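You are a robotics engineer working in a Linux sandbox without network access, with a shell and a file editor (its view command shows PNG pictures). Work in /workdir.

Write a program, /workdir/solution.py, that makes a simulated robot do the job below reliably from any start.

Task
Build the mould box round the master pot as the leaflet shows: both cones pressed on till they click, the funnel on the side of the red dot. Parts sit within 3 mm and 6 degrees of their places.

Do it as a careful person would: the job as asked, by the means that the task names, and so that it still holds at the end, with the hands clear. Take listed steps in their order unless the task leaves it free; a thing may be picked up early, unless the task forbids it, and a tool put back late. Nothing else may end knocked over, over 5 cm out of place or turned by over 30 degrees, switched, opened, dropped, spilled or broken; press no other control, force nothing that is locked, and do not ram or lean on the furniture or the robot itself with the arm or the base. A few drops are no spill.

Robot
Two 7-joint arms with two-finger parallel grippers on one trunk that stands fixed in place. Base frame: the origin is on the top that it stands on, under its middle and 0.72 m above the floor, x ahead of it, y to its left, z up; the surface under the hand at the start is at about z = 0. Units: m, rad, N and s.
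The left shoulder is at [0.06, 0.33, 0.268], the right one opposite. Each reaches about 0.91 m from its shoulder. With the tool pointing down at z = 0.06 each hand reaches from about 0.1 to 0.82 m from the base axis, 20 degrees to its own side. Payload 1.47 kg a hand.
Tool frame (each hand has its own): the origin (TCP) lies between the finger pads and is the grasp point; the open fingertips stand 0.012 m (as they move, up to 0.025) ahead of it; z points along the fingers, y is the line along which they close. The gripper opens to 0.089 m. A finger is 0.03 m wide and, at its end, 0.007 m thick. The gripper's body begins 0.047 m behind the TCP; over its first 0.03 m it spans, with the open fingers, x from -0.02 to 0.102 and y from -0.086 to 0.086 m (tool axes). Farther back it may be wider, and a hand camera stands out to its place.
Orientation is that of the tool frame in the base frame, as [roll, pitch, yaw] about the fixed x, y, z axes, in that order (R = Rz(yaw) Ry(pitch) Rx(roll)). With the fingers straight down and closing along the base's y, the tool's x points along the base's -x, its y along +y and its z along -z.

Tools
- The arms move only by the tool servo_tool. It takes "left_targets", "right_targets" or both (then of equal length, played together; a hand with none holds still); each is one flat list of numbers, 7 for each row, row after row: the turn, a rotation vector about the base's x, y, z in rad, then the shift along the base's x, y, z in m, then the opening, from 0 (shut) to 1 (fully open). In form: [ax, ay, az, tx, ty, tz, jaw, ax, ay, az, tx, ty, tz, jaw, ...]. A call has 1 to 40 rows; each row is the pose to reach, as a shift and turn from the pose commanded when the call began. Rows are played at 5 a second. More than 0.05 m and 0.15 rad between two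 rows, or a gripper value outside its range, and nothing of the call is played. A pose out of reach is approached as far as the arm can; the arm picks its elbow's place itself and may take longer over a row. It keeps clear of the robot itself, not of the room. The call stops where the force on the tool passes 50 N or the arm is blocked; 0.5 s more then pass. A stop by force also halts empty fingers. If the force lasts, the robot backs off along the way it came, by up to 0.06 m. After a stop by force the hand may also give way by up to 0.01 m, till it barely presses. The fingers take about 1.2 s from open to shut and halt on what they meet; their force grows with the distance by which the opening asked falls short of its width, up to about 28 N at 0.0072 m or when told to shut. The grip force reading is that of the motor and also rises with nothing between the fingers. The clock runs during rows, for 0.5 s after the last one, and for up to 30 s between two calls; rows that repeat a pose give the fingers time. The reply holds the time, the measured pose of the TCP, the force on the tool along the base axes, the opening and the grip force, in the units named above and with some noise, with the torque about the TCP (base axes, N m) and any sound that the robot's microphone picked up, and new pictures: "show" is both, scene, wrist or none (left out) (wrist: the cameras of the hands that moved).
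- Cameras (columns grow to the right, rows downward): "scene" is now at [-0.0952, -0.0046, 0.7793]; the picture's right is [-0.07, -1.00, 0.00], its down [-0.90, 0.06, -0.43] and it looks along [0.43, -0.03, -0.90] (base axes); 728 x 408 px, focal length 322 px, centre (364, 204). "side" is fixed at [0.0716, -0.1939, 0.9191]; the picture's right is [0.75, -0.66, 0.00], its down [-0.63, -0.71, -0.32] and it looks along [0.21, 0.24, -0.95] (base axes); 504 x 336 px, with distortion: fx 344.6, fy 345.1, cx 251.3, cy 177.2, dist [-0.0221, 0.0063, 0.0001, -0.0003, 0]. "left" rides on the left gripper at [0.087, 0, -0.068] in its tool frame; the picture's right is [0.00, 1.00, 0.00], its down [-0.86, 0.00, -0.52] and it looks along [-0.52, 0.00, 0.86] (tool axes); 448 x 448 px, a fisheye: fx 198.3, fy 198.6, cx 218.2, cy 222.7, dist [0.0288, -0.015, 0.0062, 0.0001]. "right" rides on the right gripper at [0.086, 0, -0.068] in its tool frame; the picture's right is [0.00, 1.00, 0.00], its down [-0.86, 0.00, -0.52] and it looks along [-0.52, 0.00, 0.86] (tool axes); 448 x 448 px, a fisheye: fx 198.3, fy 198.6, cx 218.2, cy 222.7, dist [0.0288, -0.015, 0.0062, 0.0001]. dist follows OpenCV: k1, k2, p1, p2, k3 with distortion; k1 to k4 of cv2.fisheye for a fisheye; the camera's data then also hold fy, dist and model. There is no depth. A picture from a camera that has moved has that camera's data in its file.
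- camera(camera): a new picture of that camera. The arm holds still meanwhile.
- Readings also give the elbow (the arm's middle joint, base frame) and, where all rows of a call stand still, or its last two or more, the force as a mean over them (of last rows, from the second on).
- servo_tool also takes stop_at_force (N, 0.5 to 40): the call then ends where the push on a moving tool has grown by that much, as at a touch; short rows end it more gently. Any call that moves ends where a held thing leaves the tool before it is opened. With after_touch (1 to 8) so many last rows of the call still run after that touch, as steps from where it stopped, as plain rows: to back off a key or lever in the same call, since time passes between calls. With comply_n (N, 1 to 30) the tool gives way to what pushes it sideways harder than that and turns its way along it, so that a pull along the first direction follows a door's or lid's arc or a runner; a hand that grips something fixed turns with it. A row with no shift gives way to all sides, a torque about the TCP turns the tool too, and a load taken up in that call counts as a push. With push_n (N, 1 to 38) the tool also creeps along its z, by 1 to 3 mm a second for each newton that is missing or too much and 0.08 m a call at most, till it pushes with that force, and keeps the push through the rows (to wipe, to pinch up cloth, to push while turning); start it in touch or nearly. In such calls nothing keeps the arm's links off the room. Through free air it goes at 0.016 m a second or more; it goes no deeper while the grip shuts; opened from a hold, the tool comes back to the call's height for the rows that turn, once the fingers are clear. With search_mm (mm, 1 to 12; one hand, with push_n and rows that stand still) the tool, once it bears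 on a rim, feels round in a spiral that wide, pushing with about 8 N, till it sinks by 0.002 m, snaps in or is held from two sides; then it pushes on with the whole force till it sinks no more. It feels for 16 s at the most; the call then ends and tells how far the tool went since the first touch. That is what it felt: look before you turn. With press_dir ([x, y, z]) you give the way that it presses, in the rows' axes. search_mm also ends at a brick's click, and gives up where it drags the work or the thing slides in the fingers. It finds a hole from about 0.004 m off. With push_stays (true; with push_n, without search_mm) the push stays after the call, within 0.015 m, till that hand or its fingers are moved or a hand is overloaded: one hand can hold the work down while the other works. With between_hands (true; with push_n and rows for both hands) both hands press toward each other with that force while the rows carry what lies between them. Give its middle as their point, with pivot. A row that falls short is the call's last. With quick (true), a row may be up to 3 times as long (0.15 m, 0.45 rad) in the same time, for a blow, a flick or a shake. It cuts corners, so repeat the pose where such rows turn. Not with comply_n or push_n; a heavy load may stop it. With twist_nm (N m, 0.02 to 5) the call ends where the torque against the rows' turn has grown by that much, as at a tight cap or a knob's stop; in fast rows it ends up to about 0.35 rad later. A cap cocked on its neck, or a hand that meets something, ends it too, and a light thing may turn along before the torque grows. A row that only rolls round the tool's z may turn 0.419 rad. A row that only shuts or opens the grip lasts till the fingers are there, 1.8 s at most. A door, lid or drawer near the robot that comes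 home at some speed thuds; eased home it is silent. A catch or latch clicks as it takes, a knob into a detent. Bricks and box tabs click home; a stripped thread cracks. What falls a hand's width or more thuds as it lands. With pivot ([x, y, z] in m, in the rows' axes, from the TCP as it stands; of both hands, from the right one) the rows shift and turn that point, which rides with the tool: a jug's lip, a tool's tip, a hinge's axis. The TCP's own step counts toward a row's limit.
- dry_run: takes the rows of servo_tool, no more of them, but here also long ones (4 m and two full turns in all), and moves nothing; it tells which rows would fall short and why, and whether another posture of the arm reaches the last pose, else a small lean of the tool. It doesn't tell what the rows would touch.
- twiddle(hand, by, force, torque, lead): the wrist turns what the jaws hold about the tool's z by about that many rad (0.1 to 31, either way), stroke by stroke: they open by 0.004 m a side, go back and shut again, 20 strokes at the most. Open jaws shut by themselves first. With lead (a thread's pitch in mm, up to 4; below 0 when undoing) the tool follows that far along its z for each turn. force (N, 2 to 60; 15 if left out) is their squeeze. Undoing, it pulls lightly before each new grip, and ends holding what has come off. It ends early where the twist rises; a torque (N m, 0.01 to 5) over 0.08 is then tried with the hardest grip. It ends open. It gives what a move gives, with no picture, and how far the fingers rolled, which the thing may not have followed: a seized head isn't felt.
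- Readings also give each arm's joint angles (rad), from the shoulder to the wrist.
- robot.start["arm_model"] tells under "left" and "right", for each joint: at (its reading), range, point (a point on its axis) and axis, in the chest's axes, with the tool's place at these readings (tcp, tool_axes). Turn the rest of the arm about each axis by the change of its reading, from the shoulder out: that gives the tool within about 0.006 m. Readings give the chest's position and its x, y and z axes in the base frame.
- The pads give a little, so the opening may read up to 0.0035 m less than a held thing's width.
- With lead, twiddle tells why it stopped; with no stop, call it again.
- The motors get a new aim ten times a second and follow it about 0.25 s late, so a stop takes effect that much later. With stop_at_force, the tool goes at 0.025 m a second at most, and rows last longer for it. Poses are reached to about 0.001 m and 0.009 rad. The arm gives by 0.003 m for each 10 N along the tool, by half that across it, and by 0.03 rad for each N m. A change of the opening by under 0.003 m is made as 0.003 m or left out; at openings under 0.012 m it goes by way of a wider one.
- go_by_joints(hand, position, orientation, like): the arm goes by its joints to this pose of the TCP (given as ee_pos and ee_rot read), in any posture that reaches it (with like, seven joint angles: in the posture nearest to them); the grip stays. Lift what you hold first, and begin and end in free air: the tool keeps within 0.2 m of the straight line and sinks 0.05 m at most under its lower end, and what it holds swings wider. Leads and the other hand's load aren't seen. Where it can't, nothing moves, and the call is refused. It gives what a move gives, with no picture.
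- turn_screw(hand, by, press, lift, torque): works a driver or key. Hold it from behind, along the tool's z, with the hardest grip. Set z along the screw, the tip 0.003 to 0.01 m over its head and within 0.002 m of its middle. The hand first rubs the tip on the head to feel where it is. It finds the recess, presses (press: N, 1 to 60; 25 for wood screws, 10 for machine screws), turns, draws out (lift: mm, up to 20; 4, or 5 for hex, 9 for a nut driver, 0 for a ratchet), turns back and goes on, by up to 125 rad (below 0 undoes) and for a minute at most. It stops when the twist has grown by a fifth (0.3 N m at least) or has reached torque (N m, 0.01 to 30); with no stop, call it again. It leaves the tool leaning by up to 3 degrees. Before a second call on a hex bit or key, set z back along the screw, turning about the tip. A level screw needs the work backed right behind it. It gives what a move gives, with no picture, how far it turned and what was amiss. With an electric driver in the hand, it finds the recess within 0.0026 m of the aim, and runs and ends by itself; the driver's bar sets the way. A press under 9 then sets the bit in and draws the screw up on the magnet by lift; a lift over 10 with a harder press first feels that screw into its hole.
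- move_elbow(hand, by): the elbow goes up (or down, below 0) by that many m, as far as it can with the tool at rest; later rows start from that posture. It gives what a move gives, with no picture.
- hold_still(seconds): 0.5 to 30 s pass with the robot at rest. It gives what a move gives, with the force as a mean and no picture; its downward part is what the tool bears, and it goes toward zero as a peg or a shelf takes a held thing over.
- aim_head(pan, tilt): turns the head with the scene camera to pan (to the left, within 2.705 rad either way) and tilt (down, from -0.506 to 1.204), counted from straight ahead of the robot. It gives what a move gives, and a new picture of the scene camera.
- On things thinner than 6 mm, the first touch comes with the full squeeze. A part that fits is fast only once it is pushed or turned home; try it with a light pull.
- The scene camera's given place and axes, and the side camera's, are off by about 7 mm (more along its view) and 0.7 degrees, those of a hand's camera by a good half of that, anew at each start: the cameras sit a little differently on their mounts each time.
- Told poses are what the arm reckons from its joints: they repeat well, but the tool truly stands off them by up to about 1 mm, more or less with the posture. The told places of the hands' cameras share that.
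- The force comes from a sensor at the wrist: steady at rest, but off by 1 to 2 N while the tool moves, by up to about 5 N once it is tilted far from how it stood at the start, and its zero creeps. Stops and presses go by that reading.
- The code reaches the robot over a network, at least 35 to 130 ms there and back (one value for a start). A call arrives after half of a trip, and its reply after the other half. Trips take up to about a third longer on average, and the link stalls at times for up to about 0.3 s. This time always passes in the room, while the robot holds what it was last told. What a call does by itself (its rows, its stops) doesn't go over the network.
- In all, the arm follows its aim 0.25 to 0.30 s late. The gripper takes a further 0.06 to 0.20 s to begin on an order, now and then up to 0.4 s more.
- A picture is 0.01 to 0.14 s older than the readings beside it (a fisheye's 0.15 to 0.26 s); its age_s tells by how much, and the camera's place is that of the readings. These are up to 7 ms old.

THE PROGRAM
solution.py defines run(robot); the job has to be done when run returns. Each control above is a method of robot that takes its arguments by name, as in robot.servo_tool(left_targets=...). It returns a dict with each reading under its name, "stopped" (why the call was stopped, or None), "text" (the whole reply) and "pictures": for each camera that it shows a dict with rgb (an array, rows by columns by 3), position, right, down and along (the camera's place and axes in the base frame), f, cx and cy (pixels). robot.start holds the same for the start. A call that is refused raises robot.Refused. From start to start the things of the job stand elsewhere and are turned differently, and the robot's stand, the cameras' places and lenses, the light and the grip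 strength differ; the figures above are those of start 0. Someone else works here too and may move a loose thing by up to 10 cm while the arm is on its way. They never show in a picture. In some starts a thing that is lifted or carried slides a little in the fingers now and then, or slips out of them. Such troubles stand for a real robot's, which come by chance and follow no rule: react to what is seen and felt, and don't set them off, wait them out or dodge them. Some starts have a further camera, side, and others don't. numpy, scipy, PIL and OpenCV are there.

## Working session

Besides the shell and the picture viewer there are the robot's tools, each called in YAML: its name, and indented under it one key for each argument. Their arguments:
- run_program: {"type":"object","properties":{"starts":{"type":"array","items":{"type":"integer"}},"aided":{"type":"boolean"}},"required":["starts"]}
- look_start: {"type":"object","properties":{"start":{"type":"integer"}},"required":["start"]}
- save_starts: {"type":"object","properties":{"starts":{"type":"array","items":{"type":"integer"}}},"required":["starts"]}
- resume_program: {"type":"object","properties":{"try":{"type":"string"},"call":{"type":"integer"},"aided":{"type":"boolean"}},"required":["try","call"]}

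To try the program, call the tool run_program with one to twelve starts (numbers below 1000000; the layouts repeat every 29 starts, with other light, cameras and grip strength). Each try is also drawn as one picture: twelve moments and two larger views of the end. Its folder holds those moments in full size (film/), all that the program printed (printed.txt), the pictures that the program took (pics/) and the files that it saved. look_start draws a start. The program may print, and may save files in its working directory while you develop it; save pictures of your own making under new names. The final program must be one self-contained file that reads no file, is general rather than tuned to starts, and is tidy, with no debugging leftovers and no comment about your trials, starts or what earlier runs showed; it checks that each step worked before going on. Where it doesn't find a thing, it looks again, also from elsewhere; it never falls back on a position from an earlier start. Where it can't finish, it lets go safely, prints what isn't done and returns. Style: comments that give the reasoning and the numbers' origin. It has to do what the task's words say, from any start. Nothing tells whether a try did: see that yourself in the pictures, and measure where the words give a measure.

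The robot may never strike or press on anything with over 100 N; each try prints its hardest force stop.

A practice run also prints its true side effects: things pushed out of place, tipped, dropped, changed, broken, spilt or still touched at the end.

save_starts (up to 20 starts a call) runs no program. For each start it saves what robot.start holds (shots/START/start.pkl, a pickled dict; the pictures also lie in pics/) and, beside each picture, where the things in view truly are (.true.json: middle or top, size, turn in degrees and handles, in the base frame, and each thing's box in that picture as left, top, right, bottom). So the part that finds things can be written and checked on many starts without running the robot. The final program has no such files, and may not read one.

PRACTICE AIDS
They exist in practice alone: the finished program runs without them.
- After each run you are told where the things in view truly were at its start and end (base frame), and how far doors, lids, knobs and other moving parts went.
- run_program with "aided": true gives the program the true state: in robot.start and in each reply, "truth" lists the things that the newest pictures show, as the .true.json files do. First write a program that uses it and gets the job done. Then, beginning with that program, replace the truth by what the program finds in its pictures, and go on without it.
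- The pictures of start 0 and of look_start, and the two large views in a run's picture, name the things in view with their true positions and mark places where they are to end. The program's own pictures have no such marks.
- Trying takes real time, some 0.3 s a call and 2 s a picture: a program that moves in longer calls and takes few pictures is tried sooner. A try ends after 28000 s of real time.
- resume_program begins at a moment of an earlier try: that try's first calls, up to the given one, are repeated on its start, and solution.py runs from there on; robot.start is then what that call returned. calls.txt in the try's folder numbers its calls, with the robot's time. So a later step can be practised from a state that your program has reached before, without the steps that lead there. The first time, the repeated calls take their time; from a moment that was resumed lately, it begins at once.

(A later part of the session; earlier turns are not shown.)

run_program:
  starts: [99,100,101,102,103,104,105,106,107,108,109,110]
  aided: true

```text
start 99: the program ran to its end; ended at 625 s after 479 calls; force stops 0; side effects: none; picture: runs/043_start99/film.png
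truly, at the start (base frame, m): master pot middle [0.19, 0.052, 0.024], turned -132.0 degrees; long wall middle [0.257, 0.265, 0.046], turned -90.0 degrees; short wall middle [0.367, 0.265, 0.046], turned -90.0 degrees; long wall middle [0.312, 0.265, 0.046], turned -90.0 degrees; short wall middle [0.422, 0.265, 0.046], turned -90.0 degrees; pouring bridge middle [0.213, -0.187, 0.012], turned -92.0 degrees; weight pin middle [0.402, -0.104, 0.01], turned -55.0 degrees; small funnel middle [0.423, -0.258, 0.021], turned -112.0 degrees; register cone middle [0.497, -0.075, 0.007], turned 76.0 degrees; register cone middle [0.484, 0.007, 0.007], turned -174.0 degrees; mould box leaflet middle [0.626, 0.061, 0.128], turned -91.0 degrees
truly, at the end (base frame, m): master pot middle [0.337, 0.05, 0.04], turned -153.0 degrees; long wall middle [0.293, 0.05, 0.046], turned -90.0 degrees; short wall middle [0.337, -0.003, 0.046], turned -180.0 degrees; long wall middle [0.381, 0.05, 0.046], turned -90.0 degrees; short wall middle [0.337, 0.103, 0.046], turned 0.0 degrees; pouring bridge middle [0.337, 0.05, 0.084], turned -90.0 degrees; weight pin middle [0.337, 0.05, 0.094], turned -22.0 degrees; small funnel middle [0.337, 0.013, 0.104], turned -91.0 degrees; register cone middle [0.31, 0.086, 0.026], turned -123.0 degrees; register cone middle [0.364, 0.014, 0.026], turned -57.0 degrees
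The mould box is built.
finished, real 735s

start 100: the program ran to its end; ended at 645 s after 489 calls; force stops 0; side effects: none; picture: runs/043_start100/film.png
truly, at the start (base frame, m): master pot middle [0.12, -0.076, 0.024], turned -90.0 degrees; long wall middle [0.257, 0.165, 0.046], turned -90.0 degrees; short wall middle [0.367, 0.165, 0.046], turned -90.0 degrees; long wall middle [0.312, 0.165, 0.046], turned -90.0 degrees; short wall middle [0.422, 0.165, 0.046], turned -90.0 degrees; pouring bridge middle [0.397, -0.221, 0.012], turned -11.0 degrees; weight pin middle [0.462, -0.159, 0.01], turned -112.0 degrees; small funnel middle [0.498, -0.379, 0.021], turned -149.0 degrees; register cone middle [0.208, -0.141, 0.007], turned 101.0 degrees; register cone middle [0.425, -0.082, 0.007], turned -70.0 degrees; mould box leaflet middle [0.606, -0.038, 0.128], turned -89.0 degrees; sliding pin middle [0.327, -0.565, 0.016], turned -83.0 degrees; votive mould middle [0.417, -0.59, 0.025], turned 90.0 degrees
truly, at the end (base frame, m): master pot middle [0.337, -0.05, 0.04], turned -125.0 degrees; long wall middle [0.293, -0.049, 0.046], turned -90.0 degrees; short wall middle [0.337, -0.103, 0.046], turned -180.0 degrees; long wall middle [0.381, -0.049, 0.046], turned -90.0 degrees; short wall middle [0.337, 0.003, 0.046], turned -180.0 degrees; pouring bridge middle [0.338, -0.05, 0.084], turned -90.0 degrees; weight pin middle [0.338, -0.05, 0.094], turned -44.0 degrees; small funnel middle [0.338, -0.086, 0.104], turned -98.0 degrees; register cone middle [0.31, -0.014, 0.026], turned -53.0 degrees; register cone middle [0.364, -0.086, 0.026], turned 179.0 degrees
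The mould box is built.
finished, real 751s

start 101: the program ran to its end; ended at 662 s after 491 calls; force stops 0; side effects: none; picture: runs/043_start101/film.png
truly, at the start (base frame, m): master pot middle [0.125, 0.012, 0.024], turned 33.0 degrees; long wall middle [0.257, 0.115, 0.046], turned -90.0 degrees; short wall middle [0.367, 0.115, 0.046], turned -90.0 degrees; long wall middle [0.312, 0.115, 0.046], turned -90.0 degrees; short wall middle [0.422, 0.115, 0.046], turned -90.0 degrees; pouring bridge middle [0.06, -0.196, 0.012], turned -149.0 degrees; weight pin middle [0.291, -0.277, 0.01], turned -19.0 degrees; small funnel middle [0.441, -0.119, 0.021], turned 154.0 degrees; register cone middle [0.342, -0.286, 0.007], turned 132.0 degrees; register cone middle [0.336, -0.401, 0.007], turned 58.0 degrees; mould box leaflet middle [0.613, -0.122, 0.128], turned -92.0 degrees; votive mould middle [0.417, -0.64, 0.025], turned 90.0 degrees; sliding pin middle [0.327, -0.615, 0.016], turned -83.0 degrees; sliding pin middle [0.267, -0.615, 0.016], turned -91.0 degrees
truly, at the end (base frame, m): master pot middle [0.337, -0.1, 0.04], turned -1.0 degrees; long wall middle [0.293, -0.1, 0.046], turned -90.0 degrees; short wall middle [0.337, -0.153, 0.046], turned -180.0 degrees; long wall middle [0.381, -0.1, 0.046], turned -90.0 degrees; short wall middle [0.337, -0.047, 0.046], turned -180.0 degrees; pouring bridge middle [0.338, -0.101, 0.084], turned -90.0 degrees; weight pin middle [0.338, -0.101, 0.094], turned 6.0 degrees; small funnel middle [0.338, -0.138, 0.104], turned 104.0 degrees; register cone middle [0.364, -0.136, 0.026], turned -77.0 degrees; register cone middle [0.31, -0.064, 0.026], turned -86.0 degrees
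The mould box is built.
finished, real 704s

start 102: the program ran to its end; ended at 670 s after 504 calls; force stops 0; side effects: none; picture: runs/043_start102/film.png
truly, at the start (base frame, m): master pot middle [0.097, 0.183, 0.024], turned 33.0 degrees; long wall middle [0.207, 0.315, 0.046], turned -90.0 degrees; short wall middle [0.317, 0.315, 0.046], turned -90.0 degrees; long wall middle [0.262, 0.315, 0.046], turned -90.0 degrees; short wall middle [0.372, 0.315, 0.046], turned -90.0 degrees; pouring bridge middle [0.376, -0.129, 0.012], turned 71.0 degrees; weight pin middle [0.145, 0.039, 0.01], turned 0.0 degrees; small funnel middle [0.079, -0.142, 0.021], turned 68.0 degrees; register cone middle [0.178, 0.143, 0.007], turned -57.0 degrees; register cone middle [0.095, 0.078, 0.007], turned 133.0 degrees; mould box leaflet middle [0.531, 0.156, 0.128], turned -87.0 degrees
truly, at the end (base frame, m): master pot middle [0.287, 0.1, 0.04], turned 3.0 degrees; long wall middle [0.243, 0.1, 0.046], turned -90.0 degrees; short wall middle [0.287, 0.047, 0.046], turned 180.0 degrees; long wall middle [0.331, 0.1, 0.046], turned -90.0 degrees; short wall middle [0.287, 0.153, 0.046], turned 0.0 degrees; pouring bridge middle [0.288, 0.1, 0.084], turned -90.0 degrees; weight pin middle [0.288, 0.101, 0.094], turned -10.0 degrees; small funnel middle [0.288, 0.064, 0.104], turned 112.0 degrees; register cone middle [0.314, 0.064, 0.026], turned 144.0 degrees; register cone middle [0.26, 0.136, 0.026], turned -61.0 degrees; spiral plate middle [0.246, -0.798, 0.013], turned -100.0 degrees
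The mould box is built.
finished, real 737s

start 103: the program ran to its end; ended at 811 s after 592 calls; force stops 0; side effects: none; picture: runs/043_start103/film.png
truly, at the start (base frame, m): master pot middle [0.211, -0.132, 0.024], turned 115.0 degrees; long wall middle [0.207, 0.265, 0.046], turned -90.0 degrees; short wall middle [0.317, 0.265, 0.046], turned -90.0 degrees; long wall middle [0.262, 0.265, 0.046], turned -90.0 degrees; short wall middle [0.372, 0.265, 0.046], turned -90.0 degrees; pouring bridge middle [0.398, -0.181, 0.012], turned -132.0 degrees; weight pin middle [0.043, -0.155, 0.01], turned -75.0 degrees; small funnel middle [0.148, -0.053, 0.021], turned -22.0 degrees; register cone middle [0.171, 0.125, 0.007], turned -155.0 degrees; register cone middle [0.199, 0.083, 0.007], turned 110.0 degrees; mould box leaflet middle [0.548, 0.141, 0.128], turned -82.0 degrees
truly, at the end (base frame, m): master pot middle [0.287, 0.05, 0.04], turned 115.0 degrees; long wall middle [0.243, 0.05, 0.046], turned -90.0 degrees; short wall middle [0.287, -0.003, 0.046], turned 180.0 degrees; long wall middle [0.331, 0.05, 0.046], turned -90.0 degrees; short wall middle [0.287, 0.103, 0.046], turned 0.0 degrees; pouring bridge middle [0.288, 0.05, 0.084], turned -90.0 degrees; weight pin middle [0.288, 0.051, 0.094], turned -14.0 degrees; small funnel middle [0.287, 0.014, 0.104], turned 9.0 degrees; register cone middle [0.26, 0.086, 0.026], turned -168.0 degrees; register cone middle [0.314, 0.014, 0.026], turned -9.0 degrees; spiral plate middle [0.246, -0.848, 0.013], turned -100.0 degrees
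The mould box is built.
finished, real 871s

start 104: the program ran to its end; ended at 607 s after 473 calls; force stops 0; side effects: none; picture: runs/043_start104/film.png
truly, at the start (base frame, m): master pot middle [0.184, 0.224, 0.024], turned 101.0 degrees; long wall middle [0.257, 0.365, 0.046], turned -90.0 degrees; short wall middle [0.367, 0.365, 0.046], turned -90.0 degrees; long wall middle [0.312, 0.365, 0.046], turned -90.0 degrees; short wall middle [0.422, 0.365, 0.046], turned -90.0 degrees; pouring bridge middle [0.226, -0.202, 0.012], turned 111.0 degrees; weight pin middle [0.162, 0.014, 0.01], turned -37.0 degrees; small funnel middle [0.24, 0.029, 0.021], turned -44.0 degrees; register cone middle [0.228, 0.153, 0.007], turned -177.0 degrees; register cone middle [0.203, 0.113, 0.007], turned -49.0 degrees; mould box leaflet middle [0.566, 0.137, 0.128], turned -95.0 degrees
truly, at the end (base frame, m): master pot middle [0.338, 0.15, 0.04], turned 71.0 degrees; long wall middle [0.293, 0.15, 0.046], turned -90.0 degrees; short wall middle [0.337, 0.097, 0.046], turned -180.0 degrees; long wall middle [0.381, 0.15, 0.046], turned -90.0 degrees; short wall middle [0.337, 0.203, 0.046], turned -180.0 degrees; pouring bridge middle [0.336, 0.15, 0.084], turned -90.0 degrees; weight pin middle [0.336, 0.15, 0.094], turned 144.0 degrees; small funnel middle [0.337, 0.114, 0.104], turned 18.0 degrees; register cone middle [0.364, 0.114, 0.026], turned -68.0 degrees; register cone middle [0.31, 0.186, 0.026], turned -45.0 degrees
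The mould box is built.
finished, real 732s

start 105: the program ran to its end; ended at 772 s after 558 calls; force stops 0; side effects: none; picture: runs/043_start105/film.png
truly, at the start (base frame, m): master pot middle [0.177, -0.315, 0.024], turned -86.0 degrees; long wall middle [0.157, 0.265, 0.046], turned -90.0 degrees; short wall middle [0.267, 0.265, 0.046], turned -90.0 degrees; long wall middle [0.212, 0.265, 0.046], turned -90.0 degrees; short wall middle [0.322, 0.265, 0.046], turned -90.0 degrees; pouring bridge middle [0.315, -0.211, 0.012], turned -122.0 degrees; weight pin middle [0.344, 0.06, 0.01], turned 57.0 degrees; small funnel middle [0.072, 0.081, 0.021], turned -9.0 degrees; register cone middle [0.094, 0.213, 0.007], turned 165.0 degrees; register cone middle [0.094, 0.013, 0.007], turned -163.0 degrees; mould box leaflet middle [0.531, 0.079, 0.128], turned -88.0 degrees
truly, at the end (base frame, m): master pot middle [0.237, 0.05, 0.04], turned 33.0 degrees; long wall middle [0.193, 0.05, 0.046], turned -90.0 degrees; short wall middle [0.237, -0.003, 0.046], turned -180.0 degrees; long wall middle [0.281, 0.05, 0.046], turned -90.0 degrees; short wall middle [0.237, 0.103, 0.046], turned -180.0 degrees; pouring bridge middle [0.236, 0.051, 0.084], turned -90.0 degrees; weight pin middle [0.236, 0.05, 0.094], turned 122.0 degrees; small funnel middle [0.237, 0.015, 0.104], turned 19.0 degrees; register cone middle [0.21, 0.086, 0.026], turned -45.0 degrees; register cone middle [0.264, 0.014, 0.026], turned -31.0 degrees; spiral plate middle [0.196, -0.848, 0.013], turned -100.0 degrees; votive lid middle [0.24, 0.87, 0.015], turned -70.0 degrees; votive candle middle [0.24, 0.97, 0.027], turned 90.0 degrees
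truly, parts that move: right window handle turns from 0 (shut) to 90 (open) degrees: 0 at the start, 0 to 0 on the way, 0 at the end
The mould box is built.
finished, real 786s

start 106: the program ran to its end; ended at 576 s after 442 calls; force stops 0; side effects: none; picture: runs/043_start106/film.png
truly, at the start (base frame, m): master pot middle [0.097, 0.071, 0.024], turned -16.0 degrees; long wall middle [0.207, 0.315, 0.046], turned -90.0 degrees; short wall middle [0.317, 0.315, 0.046], turned -90.0 degrees; long wall middle [0.262, 0.315, 0.046], turned -90.0 degrees; short wall middle [0.372, 0.315, 0.046], turned -90.0 degrees; pouring bridge middle [0.393, -0.016, 0.012], turned 48.0 degrees; weight pin middle [0.105, -0.107, 0.01], turned 59.0 degrees; small funnel middle [0.137, 0.167, 0.021], turned -18.0 degrees; register cone middle [0.381, -0.136, 0.007], turned -36.0 degrees; register cone middle [0.283, -0.226, 0.007], turned -149.0 degrees; mould box leaflet middle [0.568, 0.131, 0.128], turned -91.0 degrees
truly, at the end (base frame, m): master pot middle [0.287, 0.101, 0.04], turned -40.0 degrees; long wall middle [0.243, 0.1, 0.046], turned -90.0 degrees; short wall middle [0.287, 0.047, 0.046], turned -180.0 degrees; long wall middle [0.331, 0.1, 0.046], turned 90.0 degrees; short wall middle [0.287, 0.153, 0.046], turned 0.0 degrees; pouring bridge middle [0.287, 0.099, 0.084], turned -90.0 degrees; weight pin middle [0.287, 0.099, 0.094], turned 170.0 degrees; small funnel middle [0.287, 0.064, 0.104], turned -31.0 degrees; register cone middle [0.314, 0.064, 0.026], turned -49.0 degrees; register cone middle [0.26, 0.136, 0.026], turned 155.0 degrees; spiral plate middle [0.246, -0.798, 0.013], turned -100.0 degrees
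The mould box is built.
finished, real 667s

start 107: the program ran to its end; ended at 796 s after 555 calls; force stops 0; side effects: none; picture: runs/043_start107/film.png
truly, at the start (base frame, m): master pot middle [0.095, 0.035, 0.024], turned -18.0 degrees; long wall middle [0.157, 0.265, 0.046], turned -90.0 degrees; short wall middle [0.267, 0.265, 0.046], turned -90.0 degrees; long wall middle [0.212, 0.265, 0.046], turned -90.0 degrees; short wall middle [0.322, 0.265, 0.046], turned -90.0 degrees; pouring bridge middle [0.375, -0.217, 0.012], turned -175.0 degrees; weight pin middle [0.272, -0.097, 0.01], turned 44.0 degrees; small funnel middle [0.117, -0.115, 0.021], turned 82.0 degrees; register cone middle [0.389, 0.028, 0.007], turned -55.0 degrees; register cone middle [0.103, -0.029, 0.007], turned -94.0 degrees; mould box leaflet middle [0.521, 0.079, 0.128], turned -90.0 degrees
truly, at the end (base frame, m): master pot middle [0.237, 0.05, 0.04], turned -52.0 degrees; long wall middle [0.193, 0.05, 0.046], turned -90.0 degrees; short wall middle [0.237, -0.003, 0.046], turned -180.0 degrees; long wall middle [0.281, 0.05, 0.046], turned -90.0 degrees; short wall middle [0.237, 0.103, 0.046], turned -180.0 degrees; pouring bridge middle [0.238, 0.049, 0.084], turned -90.0 degrees; weight pin middle [0.238, 0.049, 0.094], turned -37.0 degrees; small funnel middle [0.237, 0.013, 0.104], turned 119.0 degrees; register cone middle [0.21, 0.086, 0.026], turned -113.0 degrees; register cone middle [0.264, 0.014, 0.026], turned 62.0 degrees; spiral plate middle [0.196, -0.848, 0.013], turned -100.0 degrees; votive lid middle [0.24, 0.87, 0.015], turned -70.0 degrees; votive candle middle [0.24, 0.97, 0.027], turned 90.0 degrees
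The mould box is built.
finished, real 796s

start 108: the program ran to its end; ended at 1192 s after 857 calls; force stops 0; side effects: none; picture: runs/043_start108/film.png
truly, at the start (base frame, m): master pot middle [0.428, 0.037, 0.024], turned -35.0 degrees; long wall middle [0.207, 0.215, 0.046], turned -90.0 degrees; short wall middle [0.317, 0.215, 0.046], turned -90.0 degrees; long wall middle [0.262, 0.215, 0.046], turned -90.0 degrees; short wall middle [0.372, 0.215, 0.046], turned -90.0 degrees; pouring bridge middle [0.168, -0.322, 0.012], turned -90.0 degrees; weight pin middle [0.115, 0.032, 0.01], turned -46.0 degrees; small funnel middle [0.177, -0.167, 0.021], turned 4.0 degrees; register cone middle [0.153, 0.18, 0.007], turned 146.0 degrees; register cone middle [0.446, -0.047, 0.007], turned 152.0 degrees; mould box leaflet middle [0.58, 0.01, 0.128], turned -90.0 degrees
truly, at the end (base frame, m): master pot middle [0.288, 0.0, 0.04], turned -95.0 degrees; long wall middle [0.243, 0.0, 0.046], turned -90.0 degrees; short wall middle [0.287, -0.053, 0.046], turned -180.0 degrees; long wall middle [0.331, 0.0, 0.046], turned -90.0 degrees; short wall middle [0.287, 0.053, 0.046], turned 180.0 degrees; pouring bridge middle [0.287, 0.001, 0.084], turned -90.0 degrees; weight pin middle [0.287, 0.001, 0.094], turned -15.0 degrees; small funnel middle [0.287, -0.036, 0.104], turned 120.0 degrees; register cone middle [0.26, 0.036, 0.026], turned -39.0 degrees; register cone middle [0.314, -0.036, 0.026], turned 94.0 degrees; spiral plate middle [0.246, -0.898, 0.013], turned -100.0 degrees
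The mould box is built.
finished, real 1148s

start 109: the program ran to its end; ended at 602 s after 448 calls; force stops 0; side effects: none; picture: runs/043_start109/film.png
truly, at the start (base frame, m): master pot middle [0.264, -0.125, 0.024], turned -95.0 degrees; long wall middle [0.257, 0.215, 0.046], turned -90.0 degrees; short wall middle [0.367, 0.215, 0.046], turned -90.0 degrees; long wall middle [0.312, 0.215, 0.046], turned -90.0 degrees; short wall middle [0.422, 0.215, 0.046], turned -90.0 degrees; pouring bridge middle [0.081, -0.156, 0.012], turned 133.0 degrees; weight pin middle [0.473, -0.153, 0.01], turned -95.0 degrees; small funnel middle [0.158, 0.059, 0.021], turned -62.0 degrees; register cone middle [0.425, -0.34, 0.007], turned -165.0 degrees; register cone middle [0.377, -0.165, 0.007], turned -156.0 degrees; mould box leaflet middle [0.597, 0.106, 0.128], turned -94.0 degrees; sliding pin middle [0.327, -0.515, 0.016], turned -83.0 degrees; votive mould middle [0.417, -0.54, 0.025], turned 90.0 degrees; sliding pin middle [0.267, -0.515, 0.016], turned -91.0 degrees; sliding pin middle [0.327, -0.57, 0.016], turned -87.0 degrees; sliding pin middle [0.267, -0.57, 0.016], turned -95.0 degrees
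truly, at the end (base frame, m): master pot middle [0.337, -0.001, 0.04], turned -88.0 degrees; long wall middle [0.293, 0.0, 0.046], turned -90.0 degrees; short wall middle [0.337, -0.053, 0.046], turned -180.0 degrees; long wall middle [0.381, 0.0, 0.046], turned -90.0 degrees; short wall middle [0.337, 0.053, 0.046], turned -180.0 degrees; pouring bridge middle [0.338, 0.001, 0.084], turned -90.0 degrees; weight pin middle [0.338, 0.002, 0.094], turned -24.0 degrees; small funnel middle [0.338, -0.036, 0.104], turned -39.0 degrees; register cone middle [0.31, 0.036, 0.026], turned 139.0 degrees; register cone middle [0.364, -0.036, 0.026], turned 130.0 degrees
The mould box is built.
finished, real 653s

start 110: the program ran to its end; ended at 667 s after 486 calls; force stops 0; side effects: none; picture: runs/043_start110/film.png
truly, at the start (base frame, m): master pot middle [0.011, 0.108, 0.024], turned -166.0 degrees; long wall middle [0.157, 0.315, 0.046], turned -90.0 degrees; short wall middle [0.267, 0.315, 0.046], turned -90.0 degrees; long wall middle [0.212, 0.315, 0.046], turned -90.0 degrees; short wall middle [0.322, 0.315, 0.046], turned -90.0 degrees; pouring bridge middle [0.403, -0.134, 0.012], turned 50.0 degrees; weight pin middle [0.234, -0.046, 0.01], turned -55.0 degrees; small funnel middle [0.343, -0.243, 0.021], turned 148.0 degrees; register cone middle [0.332, -0.03, 0.007], turned 59.0 degrees; register cone middle [0.083, 0.224, 0.007], turned -74.0 degrees; mould box leaflet middle [0.477, 0.177, 0.128], turned -91.0 degrees
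truly, at the end (base frame, m): master pot middle [0.237, 0.101, 0.04], turned -169.0 degrees; long wall middle [0.193, 0.1, 0.046], turned -90.0 degrees; short wall middle [0.237, 0.047, 0.046], turned -180.0 degrees; long wall middle [0.281, 0.1, 0.046], turned -90.0 degrees; short wall middle [0.237, 0.153, 0.046], turned -180.0 degrees; pouring bridge middle [0.237, 0.1, 0.084], turned -90.0 degrees; weight pin middle [0.237, 0.101, 0.094], turned -26.0 degrees; small funnel middle [0.237, 0.064, 0.104], turned 153.0 degrees; register cone middle [0.264, 0.064, 0.026], turned 133.0 degrees; register cone middle [0.21, 0.136, 0.026], turned -59.0 degrees; spiral plate middle [0.196, -0.798, 0.013], turned -100.0 degrees; votive lid middle [0.24, 0.92, 0.015], turned -70.0 degrees
The mould box is built.
finished, real 724s
```

```bash
cd /workdir; for d in runs/043_start*; do echo "## $d $(grep -c FOREARM $d/log.txt)"; grep -E "TROUBLE|CAUGHT|reply:|ELBOW" $d/log.txt | grep -v "snap" | grep -v "left the tool" | cut -c1-170 | head -14; grep FOREARM $d/log.txt | sort -t'[' -k3,3n | head -2 | cut -c1-150; done
```

```text
## runs/043_start100 0
[382 474s] TROUBLE the fingers did not close on it
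## runs/043_start101 0
[406 540s] CAUGHT PIN [ 0.   0.2 31.3]
[413 548s] CAUGHT PIN [ 0.1  1.4 31.6]
[452 600s] CAUGHT FUNNEL [ 1.2  1.3 10.1]
[459 607s] CAUGHT FUNNEL [-0.8  1.9 11.9]
## runs/043_start102 0
[53 83s] TROUBLE it slipped
## runs/043_start103 0
[124 183s] TROUBLE it slipped
[163 248s] TROUBLE it slipped
[389 536s] TROUBLE it slipped
[428 598s] TROUBLE it slipped
## runs/043_start104 0
[173 242s] TROUBLE it slipped
## runs/043_start105 0
[325 462s] CAUGHT LONG_WALL [0.1 0.  9. ]
[453 606s] TROUBLE it slipped
## runs/043_start106 0
## runs/043_start107 2
[145 238s] TROUBLE it slipped
[376 559s] TROUBLE it slipped
[486 701s] CAUGHT PIN [ 0.2  0.3 31.7]
[493 708s] CAUGHT PIN [ 1.   0.7 31.9]
[85 154s]    FOREARM left [15. 20.] [411. -78. 219.] [ 0.38   0.977  0.681  1.578 -0.211  1.902 -2.693]
[86 156s]    FOREARM left [15. 20.] [411. -78. 219.] [ 0.38   0.977  0.681  1.58  -0.211  1.901 -2.693]
## runs/043_start108 3
[54 90s] TROUBLE it slipped
[227 324s] TROUBLE it slipped
[334 476s] TROUBLE it is not seen in its place
[575 751s] TROUBLE it slipped
[751 1027s] TROUBLE it slipped
[267 394s]    FOREARM left [19. 20.] [536. 281. 297.] [-0.14   0.534  0.29   1.885  0.96   1.93   0.684]
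[270 395s]    FOREARM left [19. 20.] [536. 281. 298.] [-0.14   0.529  0.29   1.887  0.958  1.929  0.686]
## runs/043_start109 0
## runs/043_start110 0
[55 92s] TROUBLE the fingers did not close on it
## runs/043_start99 0
[114 175s] TROUBLE it slipped
```

```bash
cd /workdir && grep -v "dry:" runs/043_start108/log.txt | awk -F'[][ ]' '$2>=205 && $2<=480' | grep -v "route\|park\|picks" | cut -c1-190 | head -90
```

```text
[208 302s]    fit seated: x [-0.1 -0.5  0.2 -0.7  0.3 -0. ] swell 0.1 merit 0.97 n 35
[208 302s]    foot [-0.2 -0.5  0.2 -0.2 -0.5  0.2] 1
[208 302s] CHECKPOINT built2 real 414s
[208 302s] ===== the pot
[212 306s]    fit sure: x [  -0.     0.     0.    -0.    -0.  -182.8] swell 0.1 merit 0.87 n 67
[212 306s] map PIN[117  33] l90 y-136 g1 e[2 1 0] | POT[428  37] l0 y-17 g2 e[0 0 0] | HOLDER[ 263 -267] l0 y179 g1 ; all: BFHPP
[214 306s] plan right pick [428  37  37] h118 t0 open 67 place [287   0  53] h120 t0 refused 0
[217 312s]    fit found: x [-0.1  0.2 -0.  -0.  -0.  -0. ] swell 0.0 merit 0.75 n 98
[224 321s] gripped 51.1 of 51; off [-0.7 -0.1  0.3] F [ 0.3 -0.2  1.6]
[227 324s]    reply: stopped in row 5 (right hand): the held thing left the tool; the commanded pose is now the measured one {}
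[227 324s] TROUBLE it slipped
[231 329s] map FUNNEL[ 177 -168] l0 y11 g1 e[ 28 -18   7] | POT[174 -60] l0 y50 g0 ; all: BFHPP
[235 334s] map POT[175 -59] l0 y173 g0 | BRIDGE[ 167 -322] l0 y-90 g1 e[-1  0  0] | FUNNEL[ 149 -149] l65 y145 g1 e[0 1 1] ; all: BFHPP
[247 348s]    tumbled: [0.31 0.   0.68 0.   0.25 0.34 0.26 0.  ] [155 -54  32] h169 t-76
[247 348s]    fit tumbled: x [  0.4  -0.6   1.5  20.9 130.3  -4.9] swell -0.2 merit 0.68 n 419
[247 348s] map POT[177 -59] l104 y-12 g2 e[0 0 0] ; all: BFHPP
[247 348s] no plan: refused 0
[248 348s] plan right pick [177 -59  36] h168 t0 open 67 place None refused 0
[252 362s]    fit found: x [ 0.2 -0.  -0.   0.   0.   1.6] swell 0.1 merit 0.82 n 98
[259 372s] gripped 50.8 of 51; off [-0.6  0.4 -0.2] F [ 0.4 -0.3  1.6]
[266 386s] meeting [330   0 240] x[-0.87 -0.5   0.  ] z[-0.5   0.87 -0.  ] [335  18 240] h44 t-90
[267 394s]    FOREARM left [19. 20.] [536. 281. 297.] [-0.14   0.534  0.29   1.885  0.96   1.93   0.684]
[268 394s]    FOREARM left [20. 20.] [536. 281. 298.] [-0.14   0.529  0.29   1.887  0.958  1.929  0.686]
[270 395s]    FOREARM left [19. 20.] [536. 281. 298.] [-0.14   0.529  0.29   1.887  0.958  1.929  0.686]
[271 395s]    fit handed: x [-0.4  1.3 -0.1 41.5 40.9 20.2] swell 0.0 merit 0.34 n 190
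[278 404s] gripped 50.8 of 51; off [-0.6  0.1 -0.1] F [-1.7  2.6 -1.3]
[289 430s]    fit held: x [-0.8 -0.1 -0.2 -4.5 22.7  0.2 -0. ] swell 0.6 merit 0.60 n 109
[289 430s]    fit plate: x [-0.4  0.2  0.4  0.1 -2.7  4.4] swell -0.1 merit 0.89 n 183
[292 432s]    fit held: x [-0.8 -0.1 -0.1 -3.5 21.2  0.2 -0. ] swell 0.6 merit 0.61 n 109
[292 432s]    fit plate: x [-0.3  0.2  0.5 -0.4 -1.6  2.9] swell -0.0 merit 0.88 n 181
[296 437s] DEPTH POT 3 N [ 0.   0.8 -0.2]
[301 441s]    fit seated: x [ 0.8  0.4 -0.3  1.9  1.5 -0. ] swell 0.3 merit 0.81 n 98
[301 441s]    foot [ 0.6 -0.6 -0.4  0.6 -0.6 -0.3] 1
[301 441s] CHECKPOINT built3 real 571s
[301 441s] ===== the first long wall
[303 441s] plan left pick [262 187  86] h-90 t0 open 22 place [331 -28  86] h-90 t0 refused 0
[306 447s]    fit found: x [-0.4 -0.2 -0.   2.9  0.1  1.7] swell -0.1 merit 0.85 n 115
[313 456s] gripped 5.9 of 6; off [-0.3 -0.1  0.5] F [-0.1 -0.1 -0.3]
[318 462s]    fit SLID: x [ 0.5 -0.2  0.   3.5  0.6 -1.1 12.4] swell 0.2 merit 0.56 n 106
[318 462s]    fit held: x [ 0.5 -0.2  0.   3.5  0.6 -1.1 12.4] swell 0.2 merit 0.56 n 106
[318 462s]    fit plate: x [-0.4  0.1  0.3  0.2  0.3  2.8] swell 0.1 merit 0.90 n 177
[321 464s]    fit held: x [ 0.7 -0.  -0.4  1.9  0.3  0.5 -0. ] swell 0.2 merit 0.55 n 108
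[321 464s]    fit plate: x [-0.7  0.   0.   1.2 -0.6  3.4] swell 0.1 merit 0.92 n 177
[325 468s] DEPTH LONG_WALL 3 N [ 0.5 -0.4 -1.7]
[334 476s]    fit seated: x [  1.9   0.9   3.3 -44.6 -23.9   2.6] swell -0.0 merit 0.64 n 170
[334 476s]    foot [1.9 0.7 1.6 1.9 1.1 4.9] 2
[334 476s] TROUBLE it is not seen in its place
[337 477s] map FUNNEL[ 148 -149] l65 y145 g1 e[-1  1  1] | PIN[115  33] l90 y-136 g1 e[0 1 0] | HOLDER[ 260 -270] l0 y180 g1 | LONG_WALL[330 -13] l0 y93 g0 ; all: BFHLP
[341 481s] map LONG_WALL[332  -1] l0 y90 g0 ; all: BFHLP
[353 497s]    tumbled: [0.68 0.78 0.27 0.68 0.18 0.13 0.09 0.11] [331.7  -4.   10. ] yaw-89.9 lean4.7
[353 497s]    fit tumbled: x [  0.7  -0.7   5.9 -82.8   1.9   2.2] swell -0.3 merit 0.88 n 394
[353 497s] map LONG_WALL[332   0] l5 y-90 g2 e[1 1 0] ; all: BFHLP
[355 497s] plan left pick [332   2  92] h-90 t0 open 22 place [331  -1  86] h-90 t-5 refused 0
[358 506s]    fit found: x [-0.  -0.  -0.1  1.4  0.7 -0.6] swell -0.1 merit 0.86 n 121
[365 516s] gripped 5.9 of 6; off [-0.9  0.3  0.2] F [ 0.   0.1 -0.5]
[370 519s]    fit held: x [ 0.1 -0.3 -0.5  7.9  0.9  1.4 -0. ] swell -0.2 merit 0.73 n 103
[370 519s]    fit plate: x [-0.3  0.   0.2  1.4  0.5  3.6] swell 0.1 merit 0.88 n 184
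[373 522s]    fit held: x [ 0.  -0.2 -0.4  6.4  0.7  0.8 -0. ] swell -0.2 merit 0.70 n 105
[373 522s]    fit plate: x [-0.2 -0.   0.2  1.6 -0.   3.8] swell 0.1 merit 0.86 n 181
[377 526s] DEPTH LONG_WALL 3 N [-0.1  0.3  0.3]
[386 533s]    fit seated: x [ -1.2   0.2  -0.  -44.2   4.9   3.3] swell -0.2 merit 0.79 n 197
[386 533s]    foot [-1.2  0.   0.3 -1.2  0.5 -0.4] 2
[386 533s] CHECKPOINT built4 real 647s
[386 533s] ===== the second long wall
[388 533s] plan left pick [207 197  86] h-90 t-15 open 22 place [243 -18  86] h-90 t-15 refused 0
[391 540s]    fit found: x [ 0.4 -0.2  0.  -2.2  0.1 -0.3] swell -0.1 merit 0.80 n 111
[398 549s] gripped 5.9 of 6; off [ 0.4 -0.4  0.2] F [ 0.   0.5 -0.5]
[403 554s]    fit held: x [ 0.2 -0.1 -1.4  2.7 -0.2  5.3 -0. ] swell -0.3 merit 0.67 n 98
[403 554s]    fit plate: x [-0.6  0.3 -0.1 -0.3 -0.5  3.1] swell 0.1 merit 0.78 n 135
[406 556s]    fit held: x [ 0.3 -0.1 -1.6  2.8 -0.6  5.4 -0. ] swell -0.3 merit 0.64 n 98
[406 556s]    fit plate: x [-0.5  0.2 -0.1 -0.8 -0.9  2.4] swell 0.2 merit 0.80 n 129
[410 560s] DEPTH LONG_WALL 3 N [ 0.4 -0.9 11.4]
[411 562s] DEPTH LONG_WALL 10 N [ 0.1 -1.2  1.7]
[420 569s]    fit seated: x [-0.7  0.   0.1 39.4  5.2  3.2] swell -0.2 merit 0.81 n 178
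[420 569s]    foot [-0.7 -0.2  0.5 -0.7  0.3 -0.2] 2
[420 569s] CHECKPOINT built5 real 672s
[420 569s] ===== the first short wall
[422 569s] plan left pick [317 215  82] h-90 t0 open 22 place [287 -53  82] h-0 t0 refused 0
[425 573s]    fit found: x [ 0.  -0.3  0.  -3.  -0.4  1.9] swell -0.0 merit 0.90 n 97
[432 582s] gripped 5.9 of 6; off [ 0.  -0.6 -0.2] F [ 0.2  0.3 -0.4]
[437 589s]    fit held: x [-0.3 -0.1 -0.   5.  -0.2 -4.8 -0. ] swell -0.1 merit 0.83 n 86
[437 589s]    fit plate: x [-0.2  0.5  0.2 -0.1 -0.8  4.4] swell -0.0 merit 0.77 n 144
[440 591s]    fit held: x [-0.4 -0.1 -0.   5.3 -0.3 -4.6 -0. ] swell -0.2 merit 0.82 n 84
[440 591s]    fit plate: x [-0.5  0.3  0.1 -0.4 -1.4  4.1] swell -0.0 merit 0.75 n 144
[444 600s] DEPTH SHORT_WALL 3 N [ 0.3 -0.5 -0.1]
[453 608s]    fit seated: x [-0.3 -0.9  0.2 42.6 -2.3  3.5] swell -0.0 merit 0.88 n 136
[453 608s]    foot [-0.3 -1.1  0.  -0.3 -0.7  0.3] 2
[453 608s] CHECKPOINT built6 real 702s
[453 608s] ===== the second short wall
[455 608s] plan left pick [372 215  82] h-90 t0 open 22 place [287  53  82] h-0 t0 refused 0
```

```bash
cd /workdir && for r in 036_start98 043_start101 043_start107; do echo "## $r"; sed -n '/===== the weight pin/,/===== the funnel/p' runs/$r/log.txt | grep -E "plan|held|plate|CAUGHT|DEPTH|seated|gripped|SLID" | cut -c1-150; done
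```

```text
## 036_start98
[398 530s] no plan: refused 0
[400 530s] plan left cost 3.3 pick [447 -37  22] h-105 t-0 open 76 place [176  44  22] h-105 t-0 refused 0
[410 547s] gripped 59.8 of 60; off [0.7 0.1 0.3] F [0.  0.2 0.1]
[429 577s] plan right cost 4.9 pick [153  66  29] h136 t-13 open 36 place [346  83 125] h120 t77 refused 0
[439 594s] gripped 19.7 of 20; off [-0.1 -0.3  0.3] F [ 0.  -0.6 -0.1]
[444 600s]    fit held: x [-0.6  0.1  0.1  0.3 -2.9  8.8  0. ] swell -0.9 merit 0.48 n 41
[444 600s]    fit plate: x [ 0.8  0.5  0.2  1.6  1.1 -4.3] swell -0.1 merit 0.67 n 88
[447 603s]    fit held: x [-0.4  0.5  0.1 -0.1 -0.7 -2.4  0. ] swell -0.9 merit 0.52 n 32
[447 603s]    fit plate: x [ 0.8  0.3 -0.  -0.2  1.  -0.9] swell -0.2 merit 0.69 n 100
[451 609s] CAUGHT PIN [-0.3  0.2 31.6]
[454 610s]    fit held: x [-0.4  0.4  0.1  0.1 -1.1  2.7  0. ] swell -0.9 merit 0.46 n 32
[454 610s]    fit plate: x [ 0.7  0.4  0.1 -0.9  1.2 -1.3] swell -0.1 merit 0.68 n 111
[458 616s] CAUGHT PIN [ 0.9 -1.4 31.5]
[461 618s]    fit held: x [-0.5  0.1  0.1  0.3 -0.5  8.   0. ] swell -0.7 merit 0.49 n 34
[461 618s]    fit plate: x [ 0.2  0.5  0.4 -0.6  1.4 -2.6] swell -0.3 merit 0.69 n 113
[466 627s] DEPTH PIN 3 N [-0.5 -0.3 -0.8]
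[471 631s]    fit seated: x [-0.1  0.1 -0.1  1.6 -0.4 -0. ] swell -0.6 merit 0.67 n 42
## 043_start101
[384 505s] plan right pick [ 280 -306   29] h-109 t-13 open 36 place [328 -83 125] h-60 t77 refused 0
[394 523s] gripped 19.6 of 20; off [ 0.2 -0.3  0.2] F [ 0.5  0.7 -0.8]
[399 532s]    fit held: x [-0.5 -0.6  0.1 -0.2 -3.7 -4.9  0. ] swell -0.8 merit 0.57 n 30
[399 532s]    fit plate: x [-0.  -0.6 -1.5 -1.1  1.9  0.3] swell -0.1 merit 0.62 n 94
[402 534s]    fit held: x [-0.6 -0.7  0.1 -0.  -3.5 -0.   0. ] swell -0.8 merit 0.49 n 29
[402 534s]    fit plate: x [-0.8 -0.5  0.  -0.3  1.3 -2.6] swell -0.1 merit 0.64 n 133
[406 540s] CAUGHT PIN [ 0.   0.2 31.3]
[409 542s]    fit held: x [-0.5 -0.5  0.1 -0.1 -3.4 -3.3  0. ] swell -0.9 merit 0.55 n 30
[409 542s]    fit plate: x [-0.9 -0.5 -0.2 -0.   0.3 -0.8] swell -0.2 merit 0.66 n 131
[413 548s] CAUGHT PIN [ 0.1  1.4 31.6]
[416 550s]    fit held: x [-0.5 -0.8  0.1  0.1 -2.8  1.8  0. ] swell -0.8 merit 0.52 n 29
[416 550s]    fit plate: x [-0.4 -0.8  0.4  1.6 -0.4  0.8] swell -0.3 merit 0.62 n 133
[421 559s] DEPTH PIN 3 N [ 0.1 -0.1 -1.3]
[426 564s]    fit seated: x [-1.1 -0.1 -0.2 -1.1 -2.4 -0. ] swell -0.7 merit 0.67 n 42
## 043_start107
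[464 667s] plan left pick [ 292 -120   29] h-46 t-13 open 36 place [250  64 125] h-135 t77 refused 0
[474 682s] gripped 19.6 of 20; off [ 0.3  0.7 -0.2] F [0.5 0.2 0.3]
[479 692s]    fit held: x [-0.6  0.7  0.1  0.2 -3.7  6.1  0. ] swell -0.7 merit 0.45 n 30
[479 692s]    fit plate: x [ 0.7 -0.7 -0.2 -0.9  1.9 -1.9] swell -0.3 merit 0.64 n 117
[482 695s]    fit held: x [-0.2  1.2  0.1  0.  -3.2  1.   0. ] swell -0.5 merit 0.42 n 29
[482 695s]    fit plate: x [-0.  -0.4 -0.  -3.   3.1 -2.5] swell -0.2 merit 0.67 n 140
[486 701s] CAUGHT PIN [ 0.2  0.3 31.7]
[489 702s]    fit held: x [ 0.3  1.6  0.  -0.  -1.3 -0.6  0. ] swell -0.3 merit 0.42 n 29
[489 702s]    fit plate: x [-0.1 -0.6 -0.1 -2.5  1.7 -4.1] swell -0.2 merit 0.67 n 141
[493 708s] CAUGHT PIN [ 1.   0.7 31.9]
[496 710s]    fit held: x [ 0.4  1.8 -0.  -0.1 -0.7 -2.2 -0. ] swell -0.0 merit 0.36 n 27
[496 710s]    fit plate: x [-0.2 -0.7 -0.1 -3.1  2.  -4.5] swell -0.2 merit 0.66 n 141
[501 720s] DEPTH PIN 3 N [0.3 0.3 0.1]
[506 724s]    fit seated: x [ 0.5 -1.  -0.   1.7  1.6  0. ] swell -0.7 merit 0.81 n 42
```

```bash
cd /workdir && cat > /tmp/c.py <<'EOF'
import glob,re,collections
H=collections.defaultdict(list)
for d in sorted(glob.glob('runs/03[3-6]_start*')+glob.glob('runs/043_start*')):
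    n=0;hd=None
    for l in open(d+'/log.txt'):
        m=re.search(r'plan \w+ .*place .*h(\S+) t(\S+)',l)
        if m: n=0;hd=m[2]
        m=re.search(r'CAUGHT (\w+)',l)
        if m: n+=1;part=m[1]
        if 'fit seated' in l:
            if n: H[part].append((d[5:].replace('_start','/'),n,hd))
            n=0
print(len(glob.glob('runs/03[3-6]_start*')+glob.glob('runs/043_start*')))
for k,v in H.items(): print(k,v)
EOF
python3 /tmp/c.py; cat tools/ins.py | head -30
```

```text
47
LONG_WALL [('035/60', 3, '-0'), ('035/72', 1, '-0'), ('036/88', 1, '-15'), ('036/92', 1, '0'), ('036/94', 1, '20'), ('043/105', 1, '-30')]
PIN [('035/60', 2, '77'), ('035/62', 2, '77'), ('035/76', 3, '90'), ('035/79', 2, '77'), ('035/80', 2, '77'), ('035/81', 2, '77'), ('036/98', 2, '77'), ('043/101', 2, '77'), ('043/107', 2, '77')]
SHORT_WALL [('035/69', 1, '-0'), ('036/91', 1, '-0'), ('036/92', 1, '0')]
FUNNEL [('035/76', 1, '-15'), ('036/87', 1, '-15'), ('043/101', 2, '0')]
import sys,re,glob
name=sys.argv[1]
for run in sys.argv[2:]:
  for d in sorted(glob.glob(f'runs/{run}_start*')):
    step='';cur=None
    def flush():
        if cur and name in cur['step'] and cur['held']:
            print(d[5:].replace('_start','/'),cur['plan'],'held',cur['held'][min(1,len(cur['held'])-1)],'plate',' / '.join(cur['plate'][:2]),'| z',' '.join(cur['depth'][:7]),f"({len(cur['depth'])})" if len(cur['depth'])>7 else '')
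    for l in open(d+'/log.txt'):
        if '=====' in l: flush();cur=None;step=l.split('===== ')[1].strip()
        m=re.search(r'plan (\w)\w+ cost \S+ pick .*? t(-?\d+) open \d+ place (?:None|.*?\] (\S+ \S+))',l)
        if m: flush();cur=dict(step=step,plan=f'{m[1]} t{m[2]}>{m[3]}',held=[],depth=[],plate=[])
        m=re.search(r'fit (held|plate): x \[(.*?)\].*merit (\S+)',l)
        if m and cur: cur[m[1]].append(','.join(f'{float(v):.1f}' for v in m[2].split()[:3])+' '+m[3][1:])
        m=re.search(r'DEPTH \S+ (\d+) N \[(.*?)\]',l)
        if m and cur: cur['depth'].append(f'{float(m[2].split()[2]):.0f}')
    flush()
```

```bash
cd /workdir && ls && wc -l src/*.py && grep -n "PECKS" -n src/*.py
```

```text
build.sh
exp
pics
runs
shots
solution.py
src
src_v1
src_v2
src_v3
src_v4
src_v5
start0
tools
view
   374 src/a_geometry.py
   527 src/b_vision.py
   242 src/c_arm.py
   154 src/c_bench.py
   578 src/d_hands.py
   430 src/e_job.py
   167 src/z_debug.py
  2472 total
src/e_job.py:32:PECKS = np.array([(0, 0), (1.5, 0), (-1.5, 0), (0, 1.2), (0, -1.2), (3, 0), (-3, 0), (0, 2.4), (0, -2.4)]) * MM
src/e_job.py:186:    def insert(self, arm, goals, entry, pecks=PECKS):
src/e_job.py:224:                return self.insert(arm, goals, entry, PECKS[:5])
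```

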